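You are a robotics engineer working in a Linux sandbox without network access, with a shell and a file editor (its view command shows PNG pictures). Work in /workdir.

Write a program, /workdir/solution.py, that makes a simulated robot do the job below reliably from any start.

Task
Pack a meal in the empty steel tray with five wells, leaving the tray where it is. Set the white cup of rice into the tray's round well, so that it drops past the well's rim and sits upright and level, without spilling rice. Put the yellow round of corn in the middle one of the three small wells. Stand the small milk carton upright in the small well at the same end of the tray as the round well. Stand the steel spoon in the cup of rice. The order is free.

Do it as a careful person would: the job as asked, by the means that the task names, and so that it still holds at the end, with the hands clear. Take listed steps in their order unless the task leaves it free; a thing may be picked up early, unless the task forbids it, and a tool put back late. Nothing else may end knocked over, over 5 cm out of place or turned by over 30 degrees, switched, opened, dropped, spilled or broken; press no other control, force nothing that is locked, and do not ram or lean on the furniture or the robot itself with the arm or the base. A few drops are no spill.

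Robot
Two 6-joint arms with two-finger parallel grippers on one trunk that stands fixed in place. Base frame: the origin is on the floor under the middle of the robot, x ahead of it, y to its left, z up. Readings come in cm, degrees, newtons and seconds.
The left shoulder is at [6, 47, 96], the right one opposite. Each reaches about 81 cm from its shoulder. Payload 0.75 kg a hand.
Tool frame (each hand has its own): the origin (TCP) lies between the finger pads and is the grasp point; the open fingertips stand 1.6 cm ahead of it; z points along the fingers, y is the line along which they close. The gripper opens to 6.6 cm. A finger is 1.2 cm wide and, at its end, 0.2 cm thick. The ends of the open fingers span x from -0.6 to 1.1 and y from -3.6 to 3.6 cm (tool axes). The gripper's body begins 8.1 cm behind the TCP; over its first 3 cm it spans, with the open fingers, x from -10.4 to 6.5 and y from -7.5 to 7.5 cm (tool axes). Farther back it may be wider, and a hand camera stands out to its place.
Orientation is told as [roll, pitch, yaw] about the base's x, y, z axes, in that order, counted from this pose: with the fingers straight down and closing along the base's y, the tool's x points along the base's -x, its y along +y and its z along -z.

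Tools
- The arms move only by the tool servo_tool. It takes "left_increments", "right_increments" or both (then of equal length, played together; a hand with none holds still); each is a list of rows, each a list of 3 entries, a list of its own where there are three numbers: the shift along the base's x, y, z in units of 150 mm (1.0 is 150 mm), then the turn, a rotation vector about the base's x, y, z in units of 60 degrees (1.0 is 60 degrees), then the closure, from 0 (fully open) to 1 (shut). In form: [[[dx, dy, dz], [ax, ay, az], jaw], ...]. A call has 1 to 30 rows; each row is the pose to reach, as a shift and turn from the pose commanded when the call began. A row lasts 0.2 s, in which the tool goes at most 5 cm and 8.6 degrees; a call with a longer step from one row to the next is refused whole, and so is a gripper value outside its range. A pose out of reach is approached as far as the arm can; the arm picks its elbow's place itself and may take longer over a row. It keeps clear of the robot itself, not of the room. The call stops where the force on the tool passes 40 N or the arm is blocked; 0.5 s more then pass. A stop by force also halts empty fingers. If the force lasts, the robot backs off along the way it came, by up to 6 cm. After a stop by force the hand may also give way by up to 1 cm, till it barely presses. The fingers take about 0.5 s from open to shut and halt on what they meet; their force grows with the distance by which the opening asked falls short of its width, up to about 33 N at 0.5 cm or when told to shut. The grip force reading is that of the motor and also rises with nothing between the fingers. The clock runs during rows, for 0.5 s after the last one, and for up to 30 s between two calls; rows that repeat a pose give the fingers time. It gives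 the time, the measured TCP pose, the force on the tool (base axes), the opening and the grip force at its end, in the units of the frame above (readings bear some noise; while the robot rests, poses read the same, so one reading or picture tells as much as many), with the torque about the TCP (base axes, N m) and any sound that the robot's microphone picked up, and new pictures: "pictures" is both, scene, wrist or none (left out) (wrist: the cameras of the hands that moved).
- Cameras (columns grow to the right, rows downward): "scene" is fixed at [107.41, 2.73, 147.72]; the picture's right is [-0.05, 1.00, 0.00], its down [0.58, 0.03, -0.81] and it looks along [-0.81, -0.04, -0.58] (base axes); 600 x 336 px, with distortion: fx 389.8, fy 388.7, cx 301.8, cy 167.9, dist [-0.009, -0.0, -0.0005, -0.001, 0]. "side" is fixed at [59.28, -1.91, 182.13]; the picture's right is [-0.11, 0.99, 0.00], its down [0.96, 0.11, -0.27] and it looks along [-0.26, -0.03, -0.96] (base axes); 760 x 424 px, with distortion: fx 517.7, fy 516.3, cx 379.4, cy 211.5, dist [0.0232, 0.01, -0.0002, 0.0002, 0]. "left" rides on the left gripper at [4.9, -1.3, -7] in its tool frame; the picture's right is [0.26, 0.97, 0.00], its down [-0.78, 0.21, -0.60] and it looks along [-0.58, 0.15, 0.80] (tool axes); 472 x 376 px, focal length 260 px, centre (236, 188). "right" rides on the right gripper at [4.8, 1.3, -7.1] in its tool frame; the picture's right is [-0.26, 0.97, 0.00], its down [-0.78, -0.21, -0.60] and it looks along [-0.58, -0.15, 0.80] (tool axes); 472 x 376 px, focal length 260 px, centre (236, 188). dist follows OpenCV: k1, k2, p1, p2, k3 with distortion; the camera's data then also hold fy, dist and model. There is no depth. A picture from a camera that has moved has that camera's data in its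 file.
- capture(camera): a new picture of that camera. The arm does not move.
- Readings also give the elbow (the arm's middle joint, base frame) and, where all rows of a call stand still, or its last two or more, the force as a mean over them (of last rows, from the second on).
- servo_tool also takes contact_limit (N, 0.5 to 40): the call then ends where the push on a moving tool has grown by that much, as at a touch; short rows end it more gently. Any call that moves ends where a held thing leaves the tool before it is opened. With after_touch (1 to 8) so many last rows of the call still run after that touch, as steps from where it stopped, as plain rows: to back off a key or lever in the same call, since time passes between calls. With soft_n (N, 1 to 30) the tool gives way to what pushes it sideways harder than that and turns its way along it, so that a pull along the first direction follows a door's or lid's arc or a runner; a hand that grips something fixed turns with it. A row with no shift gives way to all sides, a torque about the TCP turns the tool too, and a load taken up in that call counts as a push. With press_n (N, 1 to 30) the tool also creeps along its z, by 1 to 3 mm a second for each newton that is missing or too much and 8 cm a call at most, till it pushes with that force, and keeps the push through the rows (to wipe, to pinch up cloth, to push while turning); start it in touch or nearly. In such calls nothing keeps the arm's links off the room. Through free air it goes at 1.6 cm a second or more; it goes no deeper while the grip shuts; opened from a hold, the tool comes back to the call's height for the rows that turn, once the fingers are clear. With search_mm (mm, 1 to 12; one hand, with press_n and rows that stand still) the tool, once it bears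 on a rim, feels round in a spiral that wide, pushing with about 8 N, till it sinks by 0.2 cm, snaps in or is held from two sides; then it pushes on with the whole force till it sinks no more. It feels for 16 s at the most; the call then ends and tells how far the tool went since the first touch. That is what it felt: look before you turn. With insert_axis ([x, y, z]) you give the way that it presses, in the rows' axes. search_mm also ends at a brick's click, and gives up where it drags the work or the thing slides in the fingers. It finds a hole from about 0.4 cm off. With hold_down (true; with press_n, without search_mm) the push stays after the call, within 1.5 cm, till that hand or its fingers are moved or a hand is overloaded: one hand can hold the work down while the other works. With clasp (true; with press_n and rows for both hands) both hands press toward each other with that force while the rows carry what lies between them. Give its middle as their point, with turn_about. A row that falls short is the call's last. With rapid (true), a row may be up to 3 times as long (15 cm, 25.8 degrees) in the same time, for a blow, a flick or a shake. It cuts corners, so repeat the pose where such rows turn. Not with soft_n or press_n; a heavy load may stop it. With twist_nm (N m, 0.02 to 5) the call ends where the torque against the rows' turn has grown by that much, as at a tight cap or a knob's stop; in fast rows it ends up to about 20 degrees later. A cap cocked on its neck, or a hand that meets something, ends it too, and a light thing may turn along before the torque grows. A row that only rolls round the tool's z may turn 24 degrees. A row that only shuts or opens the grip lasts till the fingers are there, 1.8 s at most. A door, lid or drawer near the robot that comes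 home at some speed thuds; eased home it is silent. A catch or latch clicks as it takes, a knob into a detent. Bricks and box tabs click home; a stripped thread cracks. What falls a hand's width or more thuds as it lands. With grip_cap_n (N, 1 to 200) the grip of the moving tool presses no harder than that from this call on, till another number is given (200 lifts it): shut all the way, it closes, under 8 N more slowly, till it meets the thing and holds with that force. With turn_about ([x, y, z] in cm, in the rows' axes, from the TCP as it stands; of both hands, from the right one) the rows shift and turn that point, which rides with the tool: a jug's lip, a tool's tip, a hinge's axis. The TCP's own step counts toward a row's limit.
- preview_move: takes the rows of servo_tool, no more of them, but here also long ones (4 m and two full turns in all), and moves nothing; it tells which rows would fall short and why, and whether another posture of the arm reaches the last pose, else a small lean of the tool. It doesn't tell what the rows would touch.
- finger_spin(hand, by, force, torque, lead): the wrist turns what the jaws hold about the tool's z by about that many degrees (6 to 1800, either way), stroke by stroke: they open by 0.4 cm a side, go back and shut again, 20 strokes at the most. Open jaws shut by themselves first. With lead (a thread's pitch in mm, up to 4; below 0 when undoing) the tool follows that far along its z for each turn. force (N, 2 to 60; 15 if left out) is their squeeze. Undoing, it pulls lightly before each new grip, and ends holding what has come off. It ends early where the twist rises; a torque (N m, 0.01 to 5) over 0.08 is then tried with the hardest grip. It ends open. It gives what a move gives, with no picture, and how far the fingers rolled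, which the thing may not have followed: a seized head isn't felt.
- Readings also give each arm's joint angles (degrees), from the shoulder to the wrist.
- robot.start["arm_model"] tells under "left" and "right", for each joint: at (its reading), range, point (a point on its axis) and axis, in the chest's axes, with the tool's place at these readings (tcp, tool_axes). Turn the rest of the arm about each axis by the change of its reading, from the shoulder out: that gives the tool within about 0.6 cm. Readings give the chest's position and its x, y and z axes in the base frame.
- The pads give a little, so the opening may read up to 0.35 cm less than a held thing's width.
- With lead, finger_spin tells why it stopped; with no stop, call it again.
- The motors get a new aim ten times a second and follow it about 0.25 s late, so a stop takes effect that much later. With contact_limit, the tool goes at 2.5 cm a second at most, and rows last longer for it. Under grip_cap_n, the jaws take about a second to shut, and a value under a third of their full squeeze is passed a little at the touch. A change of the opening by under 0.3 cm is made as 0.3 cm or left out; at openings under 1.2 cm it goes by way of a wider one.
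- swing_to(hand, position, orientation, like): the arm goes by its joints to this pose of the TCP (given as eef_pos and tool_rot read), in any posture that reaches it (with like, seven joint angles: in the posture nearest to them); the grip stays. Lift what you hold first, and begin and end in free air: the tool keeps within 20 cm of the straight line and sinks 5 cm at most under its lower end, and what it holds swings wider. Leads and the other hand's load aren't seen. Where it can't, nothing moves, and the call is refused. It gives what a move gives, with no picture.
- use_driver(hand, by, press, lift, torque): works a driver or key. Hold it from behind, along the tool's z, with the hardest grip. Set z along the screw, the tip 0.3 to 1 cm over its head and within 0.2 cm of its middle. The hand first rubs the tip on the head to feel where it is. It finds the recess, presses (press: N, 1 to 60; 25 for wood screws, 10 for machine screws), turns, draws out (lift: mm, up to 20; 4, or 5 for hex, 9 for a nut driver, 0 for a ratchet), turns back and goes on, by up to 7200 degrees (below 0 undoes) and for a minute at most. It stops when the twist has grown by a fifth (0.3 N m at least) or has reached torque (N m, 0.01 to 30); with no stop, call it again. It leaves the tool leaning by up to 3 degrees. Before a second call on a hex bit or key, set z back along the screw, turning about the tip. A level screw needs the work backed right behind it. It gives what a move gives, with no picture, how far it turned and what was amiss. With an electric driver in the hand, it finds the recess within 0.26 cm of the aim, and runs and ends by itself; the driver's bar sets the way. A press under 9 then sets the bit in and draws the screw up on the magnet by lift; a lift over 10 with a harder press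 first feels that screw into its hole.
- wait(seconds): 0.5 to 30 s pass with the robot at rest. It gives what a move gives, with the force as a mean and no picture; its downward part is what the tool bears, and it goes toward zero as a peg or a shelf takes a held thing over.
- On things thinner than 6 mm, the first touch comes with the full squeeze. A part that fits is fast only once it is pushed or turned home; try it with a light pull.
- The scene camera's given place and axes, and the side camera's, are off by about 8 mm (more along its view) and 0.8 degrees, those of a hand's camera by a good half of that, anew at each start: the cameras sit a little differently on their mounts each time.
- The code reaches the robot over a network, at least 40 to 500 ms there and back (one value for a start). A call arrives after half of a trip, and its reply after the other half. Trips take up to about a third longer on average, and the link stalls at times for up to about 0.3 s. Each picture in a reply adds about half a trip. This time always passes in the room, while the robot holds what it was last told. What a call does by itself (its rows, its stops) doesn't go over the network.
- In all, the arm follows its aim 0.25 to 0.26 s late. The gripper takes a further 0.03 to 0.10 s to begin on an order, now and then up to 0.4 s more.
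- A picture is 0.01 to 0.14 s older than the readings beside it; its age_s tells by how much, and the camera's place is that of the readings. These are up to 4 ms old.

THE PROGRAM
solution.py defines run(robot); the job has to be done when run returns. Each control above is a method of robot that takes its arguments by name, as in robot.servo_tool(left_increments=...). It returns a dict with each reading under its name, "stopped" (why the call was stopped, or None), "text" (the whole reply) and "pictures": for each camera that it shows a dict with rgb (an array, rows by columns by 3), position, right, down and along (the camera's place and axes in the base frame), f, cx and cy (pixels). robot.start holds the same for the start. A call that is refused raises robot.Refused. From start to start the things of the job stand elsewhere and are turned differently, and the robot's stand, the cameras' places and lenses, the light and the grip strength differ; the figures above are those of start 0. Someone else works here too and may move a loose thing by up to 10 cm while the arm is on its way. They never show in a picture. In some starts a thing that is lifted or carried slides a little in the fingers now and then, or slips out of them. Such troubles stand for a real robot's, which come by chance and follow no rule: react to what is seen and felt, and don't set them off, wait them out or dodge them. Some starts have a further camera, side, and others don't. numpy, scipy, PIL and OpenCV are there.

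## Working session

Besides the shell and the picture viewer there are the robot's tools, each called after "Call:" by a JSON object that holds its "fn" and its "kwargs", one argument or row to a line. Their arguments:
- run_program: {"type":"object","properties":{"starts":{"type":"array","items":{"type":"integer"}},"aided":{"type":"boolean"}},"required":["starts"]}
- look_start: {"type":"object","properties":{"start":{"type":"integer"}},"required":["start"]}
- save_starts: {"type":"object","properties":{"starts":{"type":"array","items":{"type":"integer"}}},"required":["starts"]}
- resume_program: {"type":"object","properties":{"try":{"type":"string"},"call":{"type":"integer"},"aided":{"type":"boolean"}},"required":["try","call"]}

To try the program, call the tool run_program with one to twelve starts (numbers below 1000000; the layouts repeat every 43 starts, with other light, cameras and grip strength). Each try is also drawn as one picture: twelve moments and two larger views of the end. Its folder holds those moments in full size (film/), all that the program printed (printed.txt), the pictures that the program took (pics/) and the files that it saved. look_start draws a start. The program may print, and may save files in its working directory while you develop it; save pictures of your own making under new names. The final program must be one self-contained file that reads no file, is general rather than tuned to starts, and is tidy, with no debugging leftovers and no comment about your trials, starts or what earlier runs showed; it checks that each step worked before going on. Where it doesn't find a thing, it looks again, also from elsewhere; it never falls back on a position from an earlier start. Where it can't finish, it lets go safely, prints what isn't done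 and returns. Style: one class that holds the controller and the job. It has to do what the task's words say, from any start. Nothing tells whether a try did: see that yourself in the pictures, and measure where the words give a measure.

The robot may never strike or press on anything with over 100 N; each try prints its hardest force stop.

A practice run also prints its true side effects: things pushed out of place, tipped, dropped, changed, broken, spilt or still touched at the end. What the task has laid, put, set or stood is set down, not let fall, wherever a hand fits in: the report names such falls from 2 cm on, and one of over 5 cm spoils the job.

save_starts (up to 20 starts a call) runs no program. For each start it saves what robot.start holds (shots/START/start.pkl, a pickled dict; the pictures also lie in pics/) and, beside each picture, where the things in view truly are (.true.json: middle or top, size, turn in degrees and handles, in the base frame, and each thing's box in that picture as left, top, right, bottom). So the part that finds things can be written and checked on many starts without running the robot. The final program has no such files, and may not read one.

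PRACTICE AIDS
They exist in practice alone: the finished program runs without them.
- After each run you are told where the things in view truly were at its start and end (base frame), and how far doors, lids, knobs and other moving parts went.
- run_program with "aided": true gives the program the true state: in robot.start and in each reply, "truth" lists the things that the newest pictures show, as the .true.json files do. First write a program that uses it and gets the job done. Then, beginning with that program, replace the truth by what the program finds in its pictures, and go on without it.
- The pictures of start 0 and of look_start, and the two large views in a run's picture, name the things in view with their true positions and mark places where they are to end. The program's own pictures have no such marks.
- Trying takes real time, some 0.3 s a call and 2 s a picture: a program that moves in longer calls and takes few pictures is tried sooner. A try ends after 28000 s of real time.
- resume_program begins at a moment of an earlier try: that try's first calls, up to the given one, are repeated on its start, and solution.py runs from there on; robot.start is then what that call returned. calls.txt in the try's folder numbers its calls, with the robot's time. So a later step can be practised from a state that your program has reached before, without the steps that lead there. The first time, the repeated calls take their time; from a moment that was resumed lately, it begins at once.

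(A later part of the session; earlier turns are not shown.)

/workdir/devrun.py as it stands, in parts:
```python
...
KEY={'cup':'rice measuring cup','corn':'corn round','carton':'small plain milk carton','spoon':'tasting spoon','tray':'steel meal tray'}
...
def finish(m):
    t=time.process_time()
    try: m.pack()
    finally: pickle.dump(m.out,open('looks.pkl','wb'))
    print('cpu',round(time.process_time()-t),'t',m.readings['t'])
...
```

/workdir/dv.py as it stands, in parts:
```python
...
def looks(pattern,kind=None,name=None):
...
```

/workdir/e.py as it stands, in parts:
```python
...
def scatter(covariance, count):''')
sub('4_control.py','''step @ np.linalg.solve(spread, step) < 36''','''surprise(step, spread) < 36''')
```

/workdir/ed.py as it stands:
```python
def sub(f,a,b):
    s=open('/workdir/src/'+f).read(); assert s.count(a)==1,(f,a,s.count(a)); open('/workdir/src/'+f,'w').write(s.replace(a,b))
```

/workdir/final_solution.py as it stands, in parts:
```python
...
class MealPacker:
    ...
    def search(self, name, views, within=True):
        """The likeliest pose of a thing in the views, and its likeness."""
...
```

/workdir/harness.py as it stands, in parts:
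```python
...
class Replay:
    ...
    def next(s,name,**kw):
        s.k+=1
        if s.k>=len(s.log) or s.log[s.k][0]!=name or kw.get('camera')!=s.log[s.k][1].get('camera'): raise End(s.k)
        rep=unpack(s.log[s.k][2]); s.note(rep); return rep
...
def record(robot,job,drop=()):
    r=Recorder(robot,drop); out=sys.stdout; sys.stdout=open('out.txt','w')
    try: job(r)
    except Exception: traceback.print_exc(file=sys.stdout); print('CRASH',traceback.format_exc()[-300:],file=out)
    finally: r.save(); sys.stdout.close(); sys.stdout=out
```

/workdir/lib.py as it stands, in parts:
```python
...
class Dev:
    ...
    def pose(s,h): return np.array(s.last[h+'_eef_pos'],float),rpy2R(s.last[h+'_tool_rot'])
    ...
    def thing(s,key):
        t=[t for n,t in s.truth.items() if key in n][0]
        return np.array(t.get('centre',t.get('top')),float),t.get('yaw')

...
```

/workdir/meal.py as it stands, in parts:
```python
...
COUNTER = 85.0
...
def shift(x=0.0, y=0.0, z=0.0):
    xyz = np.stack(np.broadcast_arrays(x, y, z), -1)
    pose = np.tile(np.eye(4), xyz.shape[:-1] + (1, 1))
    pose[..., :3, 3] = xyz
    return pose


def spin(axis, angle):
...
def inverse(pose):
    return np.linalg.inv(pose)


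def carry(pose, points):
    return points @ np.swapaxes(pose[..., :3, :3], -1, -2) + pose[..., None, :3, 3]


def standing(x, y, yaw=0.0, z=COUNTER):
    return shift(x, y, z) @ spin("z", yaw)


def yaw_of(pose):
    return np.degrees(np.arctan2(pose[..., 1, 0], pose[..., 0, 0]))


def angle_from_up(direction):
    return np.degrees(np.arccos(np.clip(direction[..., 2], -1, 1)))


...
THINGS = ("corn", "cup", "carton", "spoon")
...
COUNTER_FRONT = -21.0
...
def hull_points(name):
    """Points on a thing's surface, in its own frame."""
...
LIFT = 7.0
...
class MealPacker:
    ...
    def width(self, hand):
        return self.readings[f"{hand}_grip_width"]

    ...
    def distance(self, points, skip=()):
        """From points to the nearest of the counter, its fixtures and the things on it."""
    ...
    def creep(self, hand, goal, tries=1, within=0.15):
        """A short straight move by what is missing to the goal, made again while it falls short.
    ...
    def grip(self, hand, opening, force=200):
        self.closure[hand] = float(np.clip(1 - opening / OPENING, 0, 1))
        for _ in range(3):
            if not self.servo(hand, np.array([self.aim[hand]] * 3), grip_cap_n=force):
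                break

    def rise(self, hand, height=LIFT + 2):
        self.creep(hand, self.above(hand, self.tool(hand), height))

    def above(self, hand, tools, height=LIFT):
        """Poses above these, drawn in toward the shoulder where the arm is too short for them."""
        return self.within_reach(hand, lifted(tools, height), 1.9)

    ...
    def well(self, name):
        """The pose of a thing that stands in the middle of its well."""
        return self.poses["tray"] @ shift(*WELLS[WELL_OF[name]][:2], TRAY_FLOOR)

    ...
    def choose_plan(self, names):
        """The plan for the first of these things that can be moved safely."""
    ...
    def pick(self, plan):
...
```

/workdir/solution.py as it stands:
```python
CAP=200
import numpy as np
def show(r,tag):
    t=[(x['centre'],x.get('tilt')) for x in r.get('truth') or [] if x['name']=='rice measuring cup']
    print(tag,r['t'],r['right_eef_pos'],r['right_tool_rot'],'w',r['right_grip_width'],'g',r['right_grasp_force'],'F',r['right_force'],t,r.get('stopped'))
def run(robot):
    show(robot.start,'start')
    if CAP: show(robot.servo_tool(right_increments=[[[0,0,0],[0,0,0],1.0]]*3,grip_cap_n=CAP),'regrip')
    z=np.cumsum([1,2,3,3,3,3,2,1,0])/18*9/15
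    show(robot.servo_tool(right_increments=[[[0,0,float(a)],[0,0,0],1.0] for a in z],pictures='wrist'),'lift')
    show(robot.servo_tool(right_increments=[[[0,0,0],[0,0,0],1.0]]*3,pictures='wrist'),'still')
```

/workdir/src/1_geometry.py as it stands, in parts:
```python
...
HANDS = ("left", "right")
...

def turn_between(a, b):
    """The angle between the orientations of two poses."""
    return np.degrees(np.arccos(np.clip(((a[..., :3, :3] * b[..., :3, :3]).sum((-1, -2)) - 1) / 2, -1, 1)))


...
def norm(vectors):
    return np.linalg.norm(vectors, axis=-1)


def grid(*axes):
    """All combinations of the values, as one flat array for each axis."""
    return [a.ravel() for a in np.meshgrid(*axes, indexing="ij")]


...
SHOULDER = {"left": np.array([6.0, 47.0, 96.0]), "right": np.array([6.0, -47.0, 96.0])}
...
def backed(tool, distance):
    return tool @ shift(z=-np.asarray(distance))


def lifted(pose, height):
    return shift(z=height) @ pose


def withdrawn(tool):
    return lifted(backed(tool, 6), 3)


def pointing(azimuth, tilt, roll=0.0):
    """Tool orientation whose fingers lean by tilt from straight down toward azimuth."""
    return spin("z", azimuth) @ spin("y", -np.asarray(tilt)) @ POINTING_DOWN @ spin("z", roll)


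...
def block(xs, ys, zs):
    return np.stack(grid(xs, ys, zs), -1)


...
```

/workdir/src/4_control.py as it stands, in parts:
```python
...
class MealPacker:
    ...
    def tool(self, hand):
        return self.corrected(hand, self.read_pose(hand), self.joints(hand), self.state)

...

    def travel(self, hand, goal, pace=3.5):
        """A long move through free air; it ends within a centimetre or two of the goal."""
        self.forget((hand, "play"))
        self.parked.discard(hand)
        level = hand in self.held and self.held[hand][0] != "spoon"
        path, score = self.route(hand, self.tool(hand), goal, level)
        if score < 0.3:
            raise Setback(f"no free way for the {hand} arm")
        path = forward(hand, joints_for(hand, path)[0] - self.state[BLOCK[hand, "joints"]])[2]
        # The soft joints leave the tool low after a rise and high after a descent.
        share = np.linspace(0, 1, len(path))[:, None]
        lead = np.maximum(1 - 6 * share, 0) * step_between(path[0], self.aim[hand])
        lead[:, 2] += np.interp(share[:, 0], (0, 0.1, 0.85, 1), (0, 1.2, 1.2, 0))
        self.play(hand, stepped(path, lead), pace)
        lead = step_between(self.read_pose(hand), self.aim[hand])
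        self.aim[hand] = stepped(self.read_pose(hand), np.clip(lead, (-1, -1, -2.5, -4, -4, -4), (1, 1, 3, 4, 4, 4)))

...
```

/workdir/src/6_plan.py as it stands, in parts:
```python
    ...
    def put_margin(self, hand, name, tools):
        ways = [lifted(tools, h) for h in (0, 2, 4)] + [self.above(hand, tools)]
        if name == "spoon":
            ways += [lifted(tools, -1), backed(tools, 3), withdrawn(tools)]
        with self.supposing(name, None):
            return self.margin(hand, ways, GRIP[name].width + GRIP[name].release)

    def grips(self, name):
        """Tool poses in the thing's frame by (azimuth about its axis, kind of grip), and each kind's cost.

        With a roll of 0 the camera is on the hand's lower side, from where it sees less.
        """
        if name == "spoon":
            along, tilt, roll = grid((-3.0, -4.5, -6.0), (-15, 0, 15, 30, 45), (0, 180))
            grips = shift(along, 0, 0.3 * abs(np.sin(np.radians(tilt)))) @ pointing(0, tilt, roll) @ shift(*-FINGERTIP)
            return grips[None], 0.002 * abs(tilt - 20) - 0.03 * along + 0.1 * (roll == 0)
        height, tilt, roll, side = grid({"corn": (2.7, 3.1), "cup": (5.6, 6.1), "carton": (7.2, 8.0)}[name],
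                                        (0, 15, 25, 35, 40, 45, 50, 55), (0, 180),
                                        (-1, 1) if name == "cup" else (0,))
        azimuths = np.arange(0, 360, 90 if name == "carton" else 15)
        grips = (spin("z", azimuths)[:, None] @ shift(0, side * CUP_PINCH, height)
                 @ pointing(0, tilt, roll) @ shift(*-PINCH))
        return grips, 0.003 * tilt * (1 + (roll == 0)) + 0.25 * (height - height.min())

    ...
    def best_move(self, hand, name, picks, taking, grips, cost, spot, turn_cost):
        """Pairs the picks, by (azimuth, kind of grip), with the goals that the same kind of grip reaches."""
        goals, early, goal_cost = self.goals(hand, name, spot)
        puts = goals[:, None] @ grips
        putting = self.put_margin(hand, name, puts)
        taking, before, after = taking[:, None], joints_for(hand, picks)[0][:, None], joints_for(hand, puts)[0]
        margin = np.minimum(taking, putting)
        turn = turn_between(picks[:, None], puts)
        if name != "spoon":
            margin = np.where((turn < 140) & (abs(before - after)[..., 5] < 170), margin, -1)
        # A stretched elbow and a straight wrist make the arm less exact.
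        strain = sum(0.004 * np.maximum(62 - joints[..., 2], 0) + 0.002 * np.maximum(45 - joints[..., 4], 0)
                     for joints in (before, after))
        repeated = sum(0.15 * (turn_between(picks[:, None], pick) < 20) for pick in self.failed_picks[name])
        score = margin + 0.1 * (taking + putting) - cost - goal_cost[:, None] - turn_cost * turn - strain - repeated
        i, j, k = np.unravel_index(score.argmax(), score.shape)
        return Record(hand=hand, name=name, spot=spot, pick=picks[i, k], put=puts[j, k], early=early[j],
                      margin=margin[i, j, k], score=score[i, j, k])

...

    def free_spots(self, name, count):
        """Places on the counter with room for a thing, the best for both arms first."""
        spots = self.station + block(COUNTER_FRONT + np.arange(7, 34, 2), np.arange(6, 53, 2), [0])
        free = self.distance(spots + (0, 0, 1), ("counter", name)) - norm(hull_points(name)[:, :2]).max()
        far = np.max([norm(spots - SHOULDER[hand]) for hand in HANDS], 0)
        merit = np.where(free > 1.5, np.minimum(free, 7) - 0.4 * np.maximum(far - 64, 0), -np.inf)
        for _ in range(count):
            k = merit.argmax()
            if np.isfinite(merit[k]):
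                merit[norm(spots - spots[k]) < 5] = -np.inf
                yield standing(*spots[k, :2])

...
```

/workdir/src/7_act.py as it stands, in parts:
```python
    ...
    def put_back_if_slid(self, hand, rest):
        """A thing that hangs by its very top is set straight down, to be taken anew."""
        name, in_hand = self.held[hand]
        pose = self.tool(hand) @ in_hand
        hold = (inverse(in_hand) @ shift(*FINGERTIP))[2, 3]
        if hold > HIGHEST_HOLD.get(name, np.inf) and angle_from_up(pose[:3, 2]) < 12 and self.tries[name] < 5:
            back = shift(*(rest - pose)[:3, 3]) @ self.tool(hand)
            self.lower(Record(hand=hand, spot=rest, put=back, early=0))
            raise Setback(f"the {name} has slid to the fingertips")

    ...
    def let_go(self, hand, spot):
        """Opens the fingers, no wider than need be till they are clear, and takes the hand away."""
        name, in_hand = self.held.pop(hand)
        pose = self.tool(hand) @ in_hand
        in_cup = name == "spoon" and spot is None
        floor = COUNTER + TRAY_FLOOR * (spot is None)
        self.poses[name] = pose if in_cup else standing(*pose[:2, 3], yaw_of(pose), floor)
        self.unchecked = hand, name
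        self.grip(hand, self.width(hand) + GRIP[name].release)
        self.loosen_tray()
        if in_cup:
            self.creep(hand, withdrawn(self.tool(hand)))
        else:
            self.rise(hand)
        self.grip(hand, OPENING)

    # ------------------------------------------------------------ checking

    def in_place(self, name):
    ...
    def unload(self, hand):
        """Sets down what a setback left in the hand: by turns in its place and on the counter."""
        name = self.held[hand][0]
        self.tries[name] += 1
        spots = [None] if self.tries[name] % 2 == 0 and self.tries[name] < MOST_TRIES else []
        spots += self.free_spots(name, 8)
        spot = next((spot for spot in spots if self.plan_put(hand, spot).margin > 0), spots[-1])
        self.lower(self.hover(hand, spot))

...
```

```bash
cd /workdir; cat > probe.py <<'E'
import numpy as np
from scipy.spatial.transform import Rotation
def show(r,tag):
    t=[(x['centre'],x.get('tilt')) for x in r.get('truth') or [] if x['name']=='rice measuring cup']
    print(tag,r['t'],r['right_eef_pos'],r['right_tool_rot'],'w',r['right_grip_width'],'g',r['right_grasp_force'],'F',r['right_force'],t,r.get('stopped'))
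def run(robot):
    s=robot.start; show(s,'start')
    R=Rotation.from_euler('xyz',s['right_tool_rot'],degrees=True).as_matrix()@np.diag([-1,1,-1])
    print(R.round(2))
    c=1-(s['right_grip_width']+1.6)/6.6
    show(robot.servo_tool(right_increments=[[[0,0,0],[0,0,0],c]]*3,grip_cap_n=200,pictures='wrist'),'open')
    for d in WAY(R):
        show(robot.servo_tool(right_increments=[[(np.array(d)*k/3/15).tolist(),[0,0,0],c] for k in (1,2,3)],pictures='wrist'),'move')
E
(echo "WAY=lambda R:[(0,0,3)]*3"; cat probe.py) > solution.py
```

```text
(no output)
```

Call:
{"fn": "resume_program", "kwargs": {
  "try": "036_start40",
  "call": 124,
  "aided": true
}}

```text
start 40: the program ran to its end; ended at 242 s after 4 calls; force stops 0; side effects: spilled 77 ml or g; something was spilt; picture: runs/042_start40/film.png
truly, at the start (base frame, cm): rice measuring cup middle [35.4, -22.4, 88.5], turned -4.0 degrees; left meal tray round well top [49.7, -4.6, 85.3], turned -90.0 degrees; corn round middle [45.6, 16.2, 86.8], turned -42.0 degrees; left meal tray middle small well top [58.3, 5.4, 85.3], turned -90.0 degrees; small plain milk carton middle [31.4, 12.0, 89.7], turned -28.0 degrees; left meal tray corner well top [49.0, 5.4, 85.3], turned -90.0 degrees; tasting spoon middle [34.5, -1.4, 85.2], turned 25.0 degrees; counter cloth middle [39.4, 31.8, 85.1], its own corners [[49.5, 25.9, 85.1], [49.4, 26.1, 85.3], [29.4, 26.4, 85.2], [29.5, 26.1, 85.1]], 52% lying open; steel meal tray middle [58.3, 0.0, 87.3], turned -90.0 degrees
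truly, at the end (base frame, cm): rice measuring cup middle [27.7, -12.7, 4.4], turned 134.0 degrees; left meal tray round well top [49.7, -4.6, 85.3], turned -90.0 degrees; corn round middle [58.2, 5.5, 87.1], turned -18.0 degrees; left meal tray middle small well top [58.3, 5.4, 85.3], turned -90.0 degrees; small plain milk carton middle [31.4, 12.0, 89.7], turned -28.0 degrees; left meal tray corner well top [49.0, 5.4, 85.3], turned -90.0 degrees; tasting spoon middle [34.5, -1.4, 85.2], turned 25.0 degrees; steel meal tray middle [58.3, 0.0, 87.3], turned -90.0 degrees; counter cloth middle [39.4, 31.8, 85.1], its own corners [[49.5, 25.9, 85.1], [49.4, 26.1, 85.3], [29.4, 26.4, 85.2], [29.5, 26.1, 85.1]], 52% lying open; label printer start button middle [58.3, 40.0, 93.2], slid to -0.0 (shut 0.0, open 0.5); packing counter third column first drawer middle [48.2, 10.0, 67.1], slid to 0.0 (shut 0.0, open 43.2)
truly, parts that move: cup sealer switch turns from 0 (shut) to 90 (open) degrees: 0 at the start, 0 to 0 on the way, 0 at the end; cup sealer lever turns from 0 (shut) to 63 (open) degrees: -0 at the start, -0 to -0 on the way, -0 at the end; label printer start button slides from 0 (shut) to 5 (open) mm: -0 at the start, -0 to -0 on the way, -0 at the end; packing counter third column first drawer slides from 0 (shut) to 432 (open) mm: 0 at the start, 0 to 0 on the way, 0 at the end
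start 236.7 [33.12, -16.3, 88.25] [63.6, 3.0, -152.5] w 0.0 g 18.8 F [-0.5, 2.5, 8.9] [([27.7, -12.8, 4.4], 70)] None
[[ 0.89  0.16  0.43]
 [ 0.46 -0.42 -0.78]
 [ 0.05  0.89 -0.44]]
open 238.3 [33.11, -16.3, 88.24] [63.6, 3.1, -152.5] w 1.61 g 0.1 F [1.9, 8.3, 8.8] [([27.7, -12.7, 4.4], 70)] None
move 239.5 [32.97, -16.59, 89.32] [64.8, 1.3, -152.3] w 1.61 g 0.1 F [5.6, 10.0, -8.4] [([27.7, -12.7, 4.4], 70)] None
move 240.7 [32.94, -16.69, 92.16] [65.2, 0.9, -152.4] w 1.61 g 0.1 F [-1.4, -3.5, -8.2] [([27.7, -12.7, 4.4], 70)] None
move 241.9 [33.01, -16.55, 95.11] [65.2, 0.9, -152.4] w 1.61 g 0.0 F [-1.4, -2.5, -8.8] [([27.7, -12.7, 4.4], 70)] None
```

```bash
cd /workdir; (echo "WAY=lambda R:[-2*R[:,2]+(0,0,1),-2*R[:,2]+(0,0,1),(0,0,5)]"; cat probe.py) > solution.py
```

```text
(no output)
```

Call:
{"fn": "resume_program", "kwargs": {
  "try": "036_start40",
  "call": 124,
  "aided": true
}}

```text
start 40: the program ran to its end; ended at 242 s after 4 calls; force stops 0; side effects: spilled 77 ml or g; something was spilt; picture: runs/043_start40/film.png
truly, at the start (base frame, cm): rice measuring cup middle [35.4, -22.4, 88.5], turned -4.0 degrees; left meal tray round well top [49.7, -4.6, 85.3], turned -90.0 degrees; corn round middle [45.6, 16.2, 86.8], turned -42.0 degrees; left meal tray middle small well top [58.3, 5.4, 85.3], turned -90.0 degrees; small plain milk carton middle [31.4, 12.0, 89.7], turned -28.0 degrees; left meal tray corner well top [49.0, 5.4, 85.3], turned -90.0 degrees; tasting spoon middle [34.5, -1.4, 85.2], turned 25.0 degrees; counter cloth middle [39.4, 31.8, 85.1], its own corners [[49.5, 25.9, 85.1], [49.4, 26.1, 85.3], [29.4, 26.4, 85.2], [29.5, 26.1, 85.1]], 52% lying open; steel meal tray middle [58.3, 0.0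, 87.3], turned -90.0 degrees
truly, at the end (base frame, cm): rice measuring cup middle [27.7, -12.7, 4.4], turned 134.0 degrees; left meal tray round well top [49.7, -4.6, 85.3], turned -90.0 degrees; corn round middle [58.2, 5.5, 87.1], turned -18.0 degrees; left meal tray middle small well top [58.3, 5.4, 85.3], turned -90.0 degrees; small plain milk carton middle [31.4, 12.0, 89.7], turned -28.0 degrees; left meal tray corner well top [49.0, 5.4, 85.3], turned -90.0 degrees; tasting spoon middle [34.5, -1.4, 85.2], turned 25.0 degrees; steel meal tray middle [58.3, 0.0, 87.3], turned -90.0 degrees; counter cloth middle [39.4, 31.8, 85.1], its own corners [[49.5, 25.9, 85.1], [49.4, 26.1, 85.3], [29.4, 26.4, 85.2], [29.5, 26.1, 85.1]], 52% lying open; label printer start button middle [58.3, 40.0, 93.2], slid to -0.0 (shut 0.0, open 0.5); packing counter third column first drawer middle [48.2, 10.0, 67.1], slid to 0.0 (shut 0.0, open 43.2)
truly, parts that move: packing counter third column first drawer slides from 0 (shut) to 432 (open) mm: 0 at the start, 0 to 0 on the way, 0 at the end; label printer start button slides from 0 (shut) to 5 (open) mm: -0 at the start, -0 to -0 on the way, -0 at the end
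start 236.7 [33.12, -16.3, 88.25] [63.6, 3.0, -152.5] w 0.0 g 18.8 F [-0.5, 2.5, 8.9] [([27.7, -12.8, 4.4], 70)] None
[[ 0.89  0.16  0.43]
 [ 0.46 -0.42 -0.78]
 [ 0.05  0.89 -0.44]]
open 238.3 [33.11, -16.3, 88.24] [63.6, 3.1, -152.5] w 1.61 g 0.1 F [1.9, 8.3, 8.8] [([27.7, -12.7, 4.4], 70)] None
move 239.5 [32.34, -15.19, 89.67] [64.0, 2.8, -152.6] w 1.61 g 0.1 F [-4.6, -20.3, 2.1] [([27.7, -12.7, 4.4], 70)] None
move 240.7 [31.49, -13.58, 91.53] [63.9, 2.7, -152.6] w 1.61 g 0.1 F [-6.3, -21.5, 2.4] [([27.7, -12.7, 4.4], 70)] None
move 241.9 [31.46, -13.47, 94.75] [65.5, 0.9, -152.6] w 1.61 g 0.1 F [0.0, -3.0, -8.9] [([27.7, -12.7, 4.4], 70)] None
```

```bash
cd /workdir; cp final_solution.py solution.py; cat > t82.py <<'E'
import glob,re
n=0
for f in sorted(glob.glob('runs/0[123]*/out.txt')):
    if int(f[5:8])<19: continue
    T=open(f).read()
    if 'DROP' in T or 'FOOL' in T: continue
    n+=1
    L=T.split('\n'); name=None; stage=None
    for i,l in enumerate(L):
        m=re.search(r'\] (shut|load|inward|put plan|at put) (\w+)',l)
        if m: name=m[2]; stage=(stage+'+' if m[1]=='load' and stage else '')+m[1]
        if l.startswith('Setback') and ('left the tool' in l or 'is not in' in l or 'slid' in l or 'as it is held' in l):
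            nx=next((x for x in L[i+1:] if re.search(r'(believe|doubt) '+name,x)),'')
            print(f[5:-8],name,stage,l[-24:],'|',re.sub(r' TRUE.*','',nx[nx.find(']')+2:])[:60],'|',[x for x in L if x.startswith(('The meal','Not done'))])
print(n)
E
python t82.py | cut -c1-190
```

```text
028_start106 spoon shut eld thing left the tool. | believe spoon [31.79  0.48 85.34] y88 t0 0.53 | ['The meal is packed.']
029_start133 spoon shut s not in the right hand. | believe spoon [ 37.08 -11.86  85.32] y93 t1 0.63 | ['The meal is packed.']
030_start147 cup shut eld thing left the tool. | believe cup [ 55.33 -30.9   88.83] y-1 t10 0.68 | ['The meal is packed.']
030_start147 spoon shut+load eld thing left the tool. | believe spoon [35.23 -1.21 85.32] y-55 t0 0.56 | ['The meal is packed.']
030_start149 cup shut+load eld thing left the tool. | believe cup [63.81  4.6  88.56] y9 t6 0.53 | ['The meal is packed.']
030_start150 cup shut eld thing left the tool. | believe cup [ 36.04 -36.31  88.56] y-0 t0 0.52 | ['The meal is packed.']
032_start174 spoon shut eld thing left the tool. | believe spoon [ 38.18 -10.79  85.33] y-92 t0 0.52 | ['The meal is packed.']
032_start202 spoon shut eld thing left the tool. | believe spoon [32.04  3.1  85.17] y-96 t1 0.56 | ['The meal is packed.']
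032_start204 spoon shut+load eld thing left the tool. | doubt spoon [ 29.44 -13.09  85.26] y-98 t0 0.19 | ['Not done: the spoon.']
032_start204 spoon shut is not in the left hand. | doubt spoon [40.53 25.93 85.28] y-7 t0 0.36 | ['Not done: the spoon.']
033_start173 cup inward  set down as it is held. | believe cup [ 35.58 -17.31  89.1 ] y-1 t0 0.42 | ['The meal is packed.']
035_start192 spoon shut eld thing left the tool. | believe spoon [31.52  2.09 85.3 ] y102 t0 0.57 | ['The meal is packed.']
73
```

```bash
cd /workdir; cp -r src src_036; nproc; cat > t83.py <<'E'
import glob,pickle,sys,time,numpy as np
from multiprocessing import Pool
from meal import *
np.set_printoptions(precision=1,suppress=True,linewidth=170)
def world(f):
    L=pickle.load(open(f,'rb'))
    d=[d for d in L if d['name']=='carton' and d['kind']=='adjust']
    if not d: return None
    d=d[0]; return d['poses'],d['station']
def make(w):
    m=object.__new__(MealPacker); m.poses=dict(w[0]); m.station=w[1]; m.last_seen={}; m.held={}
    m.tries=dict.fromkeys(THINGS,0); m.failed_picks={n:[] for n in THINGS}; return m
def case(a):
    w,seed=a; m=make(w); rng=np.random.default_rng(seed); c0=m.poses.pop('carton')
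    for _ in range(1000):
        mid=c0[:2,3]+rng.uniform(0,1)*(m.well('carton')-c0)[:2,3]+rng.normal(0,5,2); face=rng.choice([0,90],p=[.7,.3]); yaw=rng.uniform(0,360)
        p=standing(*mid,yaw,COUNTER+(2 if face else 1.6))@spin('x',90)@spin('z',face)@shift(z=-4.75)
        if m.distance(carry(p,hull_points('carton')),('counter',)).min()>0.1 and mid[0]>m.station[0]+COUNTER_FRONT+1: break
    m.poses['carton']=p; t=time.time(); steps=[]
    for _ in range(3):
        try: plan=m.choose_plan(['carton'])
        except Setback: steps.append('NONE'); break
        steps.append(f"{plan.hand[0]} m{plan.margin:.2f} t{angle_from_up(-plan.pick[:3,2]):.0f}>{angle_from_up(-plan.put[:3,2]):.0f}"+('R' if plan.spot is not None else ''))
        if plan.spot is None: break
        m.poses['carton']=plan.put@inverse(plan.pick)@m.poses['carton']
    return mid,round(yaw_of(p@spin('y',-90))),face,round(float(m.distance(carry(p,hull_points('carton')),('counter','carton')).min()),1),steps,round(time.time()-t)
if __name__=='__main__':
    W=[w for w in map(world,sorted(glob.glob('runs/03[23]*/looks.pkl'))) if w]
    with Pool(4) as P: R=P.map(case,[(W[k%len(W)],k) for k in range(int(sys.argv[1]))])
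    if len(sys.argv)>2:
        for r in R:
            if sys.argv[2]=='all' or 'NONE' in r[4]: print(*r)
    print('planned',sum('NONE' not in r[4] for r in R),'of',len(R),'max time',max(r[5] for r in R))
E
time OMP_NUM_THREADS=1 python t83.py 48
```

```text
2
planned 30 of 48 max time 15
real	1m2.874s
user	1m57.206s
sys	0m0.472s
```

```bash
cd /workdir; cat > e1.py <<'E'
from ed import sub
sub('1_geometry.py','''def turn_between(a, b):''','''def lying(pose):
    return angle_from_up(pose[..., :3, 2]) > 45


def turn_between(a, b):''')
sub('6_plan.py','''        height, tilt, roll, side = grid({"corn": (2.7, 3.1), "cup": (5.6, 6.1), "carton": (7.2, 8.0)}[name],
                                        (0, 15, 25, 35, 40, 45, 50, 55), (0, 180),
                                        (-1, 1) if name == "cup" else (0,))
''','''        height, tilt, roll, side = grid({"corn": (2.7, 3.1), "cup": (5.6, 6.1), "carton": (7.2, 8.0)}[name],
                                        (0, 15, 25, 35, 40, 45, 50, 55) + (65, 75, 85, 95) * lying(self.poses[name]),
                                        (0, 180), (-1, 1) if name == "cup" else (0,))
''')
sub('6_plan.py','''        if name != "spoon":
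            margin = np.where((turn < 140)''','''        if self.stays_level(name):
            margin = np.where((turn < 140)''')
sub('4_control.py','''        level = hand in self.held and self.held[hand][0] != "spoon"
''','''        level = hand in self.held and self.stays_level(self.held[hand][0])
''')
sub('4_control.py','''    def travel(self, hand, goal, pace=3.5):''','''    def stays_level(self, name):
        """Whether a thing is to be carried with no more tilt than it has."""
        poses = {**self.poses, **{each: self.tool(hand) @ in_hand for hand, (each, in_hand) in self.held.items()}}
        return name == "cup" or (name != "spoon" and not lying(poses[name]))

    def travel(self, hand, goal, pace=3.5):''')
E
python e1.py; sed -i 's/(65, 75, 85, 95) \* lying(self.poses\[name\])/(65, 75, 85, 95) * int(lying(self.poses[name]))/' src/6_plan.py; sh build.sh; time OMP_NUM_THREADS=1 python t83.py 48 all
```

```text
[38.4  4.4] 62 0 2.7 ['l m0.17 t5>85'] 11
[39.  12.6] -80 0 2.8 ['l m0.18 t5>85'] 9
[40.4  0.5] 126 0 0.8 ['l m1.00 t35>55'] 1
[38.2  0.3] 176 0 1.6 ['r m0.57 t55>35'] 1
[36.2 16.1] 106 90 3.8 ['l m1.00 t50>40'] 1
[40.6 -1.1] -90 0 1.2 ['NONE'] 13
[38.1 11. ] -152 90 8.9 ['r m1.00 t50>40'] 1
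[43.2 -2.5] 95 0 2.7 ['l m1.00 t50>40R', 'r m1.00 t55>55'] 2
[ 34.2 -10.8] -137 90 0.2 ['r m1.00 t25>65'] 1
[47.9 15.1] 177 0 1.4 ['l m1.00 t50>40'] 1
[33.5 11.6] 96 90 0.1 ['NONE'] 7
[40.8 14.3] -124 0 3.1 ['r m1.00 t45>45'] 1
[44.1 23.8] 36 0 3.5 ['l m0.41 t15>75'] 14
[40.8 13.4] -156 0 0.7 ['l m1.00 t50>40'] 0
[37.8  6.8] -91 0 0.6 ['NONE'] 13
[47.8 10.3] -99 0 6.4 ['r m0.33 t35>55'] 5
[34.1  6.8] 149 90 5.5 ['l m1.00 t50>40'] 1
[32.4 22.4] -26 0 7.1 ['l m1.00 t25>65'] 1
[39.  19.1] -101 0 1.4 ['NONE'] 12
[44.8 12.6] 22 0 1.0 ['NONE'] 11
[43.5 20.8] 57 0 5.2 ['l m1.00 t35>55'] 1
[59.  10.2] 33 90 1.2 ['NONE'] 11
[43.3 28. ] -12 0 3.4 ['l m1.00 t5>85'] 0
[39.8 -1.2] 177 0 0.3 ['r m1.00 t50>40'] 1
[34.8  9. ] 141 0 5.2 ['l m1.00 t25>65'] 1
[37.9  8.6] -89 0 3.7 ['l m1.00 t5>85'] 0
[30.6  4.2] -157 90 8.7 ['r m1.00 t50>40'] 1
[39.5  3.6] 72 90 2.9 ['l m1.00 t40>50'] 1
[36.9 19.2] -103 0 4.9 ['l m1.00 t40>50'] 1
[37.6  0.7] -107 0 2.9 ['r m1.00 t35>55'] 1
[42.9  6.7] 82 0 1.5 ['l m1.00 t50>40R', 'r m1.00 t35>35'] 3
[51.1  6.7] 19 90 3.7 ['NONE'] 6
[42. -3.] 157 0 0.3 ['r m1.00 t50>40'] 1
[42.6 18.6] -84 0 4.5 ['l m1.00 t15>75'] 0
[30.5 20.9] 13 0 3.5 ['l m0.94 t5>85R', 'l m0.94 t50>50'] 2
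[32.1  9.2] -157 90 8.0 ['r m1.00 t50>40'] 1
[33.  23.5] -40 0 3.4 ['l m1.00 t25>65'] 1
[38.1 18.5] 21 0 4.9 ['l m0.89 t25>65R', 'l m1.00 t40>40'] 6
[32.9  3.9] -64 0 3.4 ['r m0.73 t5>85'] 1
[52.3  6.2] 150 90 3.5 ['l m1.00 t25>65'] 1
[31.9  8.5] -73 0 9.2 ['r m1.00 t40>50'] 0
[36.3 20.4] -140 90 5.0 ['l m0.96 t50>40'] 1
[42.6 18.5] -170 90 1.4 ['l m1.00 t50>40'] 1
[36.2 13.6] 72 0 8.9 ['l m1.00 t50>40'] 1
[36.2 17.4] -32 90 3.9 ['l m1.00 t15>75'] 1
[43.4  6.2] 94 90 0.9 ['l m1.00 t50>40'] 1
[33.1 27.3] -147 0 5.2 ['l m1.00 t50>40'] 1
[39.   0.5] -25 0 0.7 ['NONE'] 7
planned 40 of 48 max time 14
real	0m44.819s
user	1m23.057s
sys	0m0.262s
```

```bash
cd /workdir; cat > e2.py <<'E'
from ed import sub
sub('1_geometry.py','''def pointing(azimuth, tilt, roll=0.0):''','''def unhooked(tool):
    """Fingers that close along a slanted line have to go back before they rise: one lies under the thing."""
    return backed(tool, 3.5 * (abs(tool[..., 2, 1]) > 0.25))


def pointing(azimuth, tilt, roll=0.0):''')
sub('6_plan.py','''        ways = [lifted(tools, h) for h in (0, 2, 4)] + [self.above(hand, tools)]
        if name == "spoon":
            ways += [lifted(tools, -1), backed(tools, 3), withdrawn(tools)]
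''','''        ways = [lifted(tools, h) for h in (0, 2, 4)] + [self.above(hand, tools)]
        ways += [lifted(tools, -1), backed(tools, 3), withdrawn(tools)] if name == "spoon" else [unhooked(tools)]
''')
sub('7_act.py','''        if in_cup:
            self.creep(hand, withdrawn(self.tool(hand)))
        else:
            self.rise(hand)
''','''        if in_cup:
            self.creep(hand, withdrawn(self.tool(hand)))
        else:
            self.draw_up(hand, LIFT + 2)
''')
sub('7_act.py','''    # ------------------------------------------------------------ checking
''','''    def draw_up(self, hand, height):
        """Takes opened fingers up from around a thing."""
        tool = self.tool(hand)
        if not np.allclose(unhooked(tool), tool):
            self.creep(hand, unhooked(tool), 2, 0.6)
        self.rise(hand, height)

    # ------------------------------------------------------------ checking
''')
sub('6_plan.py','''    def free_spots(self, name, count):
        """Places on the counter with room for a thing, the best for both arms first."""
        spots = self.station + block(COUNTER_FRONT + np.arange(7, 34, 2), np.arange(6, 53, 2), [0])
        free = self.distance(spots + (0, 0, 1), ("counter", name)) - norm(hull_points(name)[:, :2]).max()
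        far = np.max([norm(spots - SHOULDER[hand]) for hand in HANDS], 0)
        merit = np.where(free > 1.5, np.minimum(free, 7) - 0.4 * np.maximum(far - 64, 0), -np.inf)
''','''    def free_spots(self, name, count, near=None):
        """Places on the counter with room for a thing: the best for both arms first, or those near a pose."""
        inward, across, height = grid(np.arange(7, 34, 2), np.arange(6, 53, 2), [0])
        spots = self.station + np.column_stack([COUNTER_FRONT + inward, across, height])
        free = self.distance(spots + (0, 0, 1), ("counter", name)) - norm(hull_points(name)[:, :2]).max()
        if near is None:
            cost = 0.4 * np.maximum(np.max([norm(spots - SHOULDER[hand]) for hand in HANDS], 0) - 64, 0)
        else:
            cost = 0.25 * norm((spots - near[:3, 3])[:, :2]) + 0.8 * np.maximum(13 - inward, 0)
        merit = np.where(free > 1.5, np.minimum(free, 7) - cost, -np.inf)
''')
sub('7_act.py','''        name = self.held[hand][0]
        self.tries[name] += 1
''','''        name, in_hand = self.held[hand]
        self.tries[name] += 1
''')
sub('7_act.py','''        spots += self.free_spots(name, 8)
''','''        spots += self.free_spots(name, 12, self.tool(hand) @ in_hand)
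''')
E
python e2.py; sh build.sh; cat >> devrun.py <<'E'

class Staged(Logged):
    """lets things swing or slip on purpose"""
    modes=(); done=None; cut=None
    def once(s,key):
        s.done=s.done or set()
        if key in s.done or key not in s.modes: return False
        s.done.add(key); return True
    def rng(s): return np.random.default_rng(int(abs(s.poses['tray'][0,3])*1000)+len(s.done))
    def true(s,name):
        s.robot.capture(camera='side' if 'side' in s.fixed_cameras else 'scene'); return s.robot.truth.get(KEY[name],{})
    def look_at_load(s,hand):
        name=s.held[hand][0]
        if s.once(('swing',name)):
            want=s.rng().uniform(25,55); w=s.width(hand)
            for k in range(8):
                c=1-(w+0.3+0.08*k)/6.6
                s.readings.update(s.robot.servo_tool(**{hand+'_increments':[[[0,0,0],[0,0,0],c],[[0,0,0],[0,0,0],1.0]]},grip_cap_n=200))
                t=s.true(name); print('SWING',k,want,t.get('tilt'),s.width(hand),s.readings[hand+'_grasp_force'])
                if t.get('tilt',99)>want or s.width(hand)<0.5: break
        return super().look_at_load(hand)
    def hover(s,hand,spot):
        name=s.held[hand][0]
        if spot is None and s.once(('slip',name)): s.cut=s.rng().uniform(0.15,0.9)
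        return super().hover(hand,spot)
    def servo(s,hand,aims,**o):
        if s.cut and hand in s.held:
            n=max(2,int(len(aims)*s.cut)); n=min(n,len(aims)); print('SLIP at',s.cut); s.cut=None
            super().servo(hand,aims[:n]); c=s.closure[hand]
            s.grip(hand,s.width(hand)+1.3); s.closure[hand]=1.0; super().servo(hand,np.array([s.aim[hand]]*3))
            t=s.true(s.held[hand][0]); print('FELL',s.held[hand][0],s.tool(hand)[:3,3],t.get('centre'),t.get('tilt'))
            return 'the held thing left the tool (staged)'
        return super().servo(hand,aims,**o)
def staged(modes):
    def job(r):
        m=Staged(r); m.modes=modes; finish(m)
    return job
E
cat > solution.py <<'E'
import sys; sys.path.insert(0,'/workdir')
import harness, devrun
def run(robot): harness.record(robot,devrun.staged([('swing','cup'),('slip','carton')]))
E
```

```text
(no output)
```

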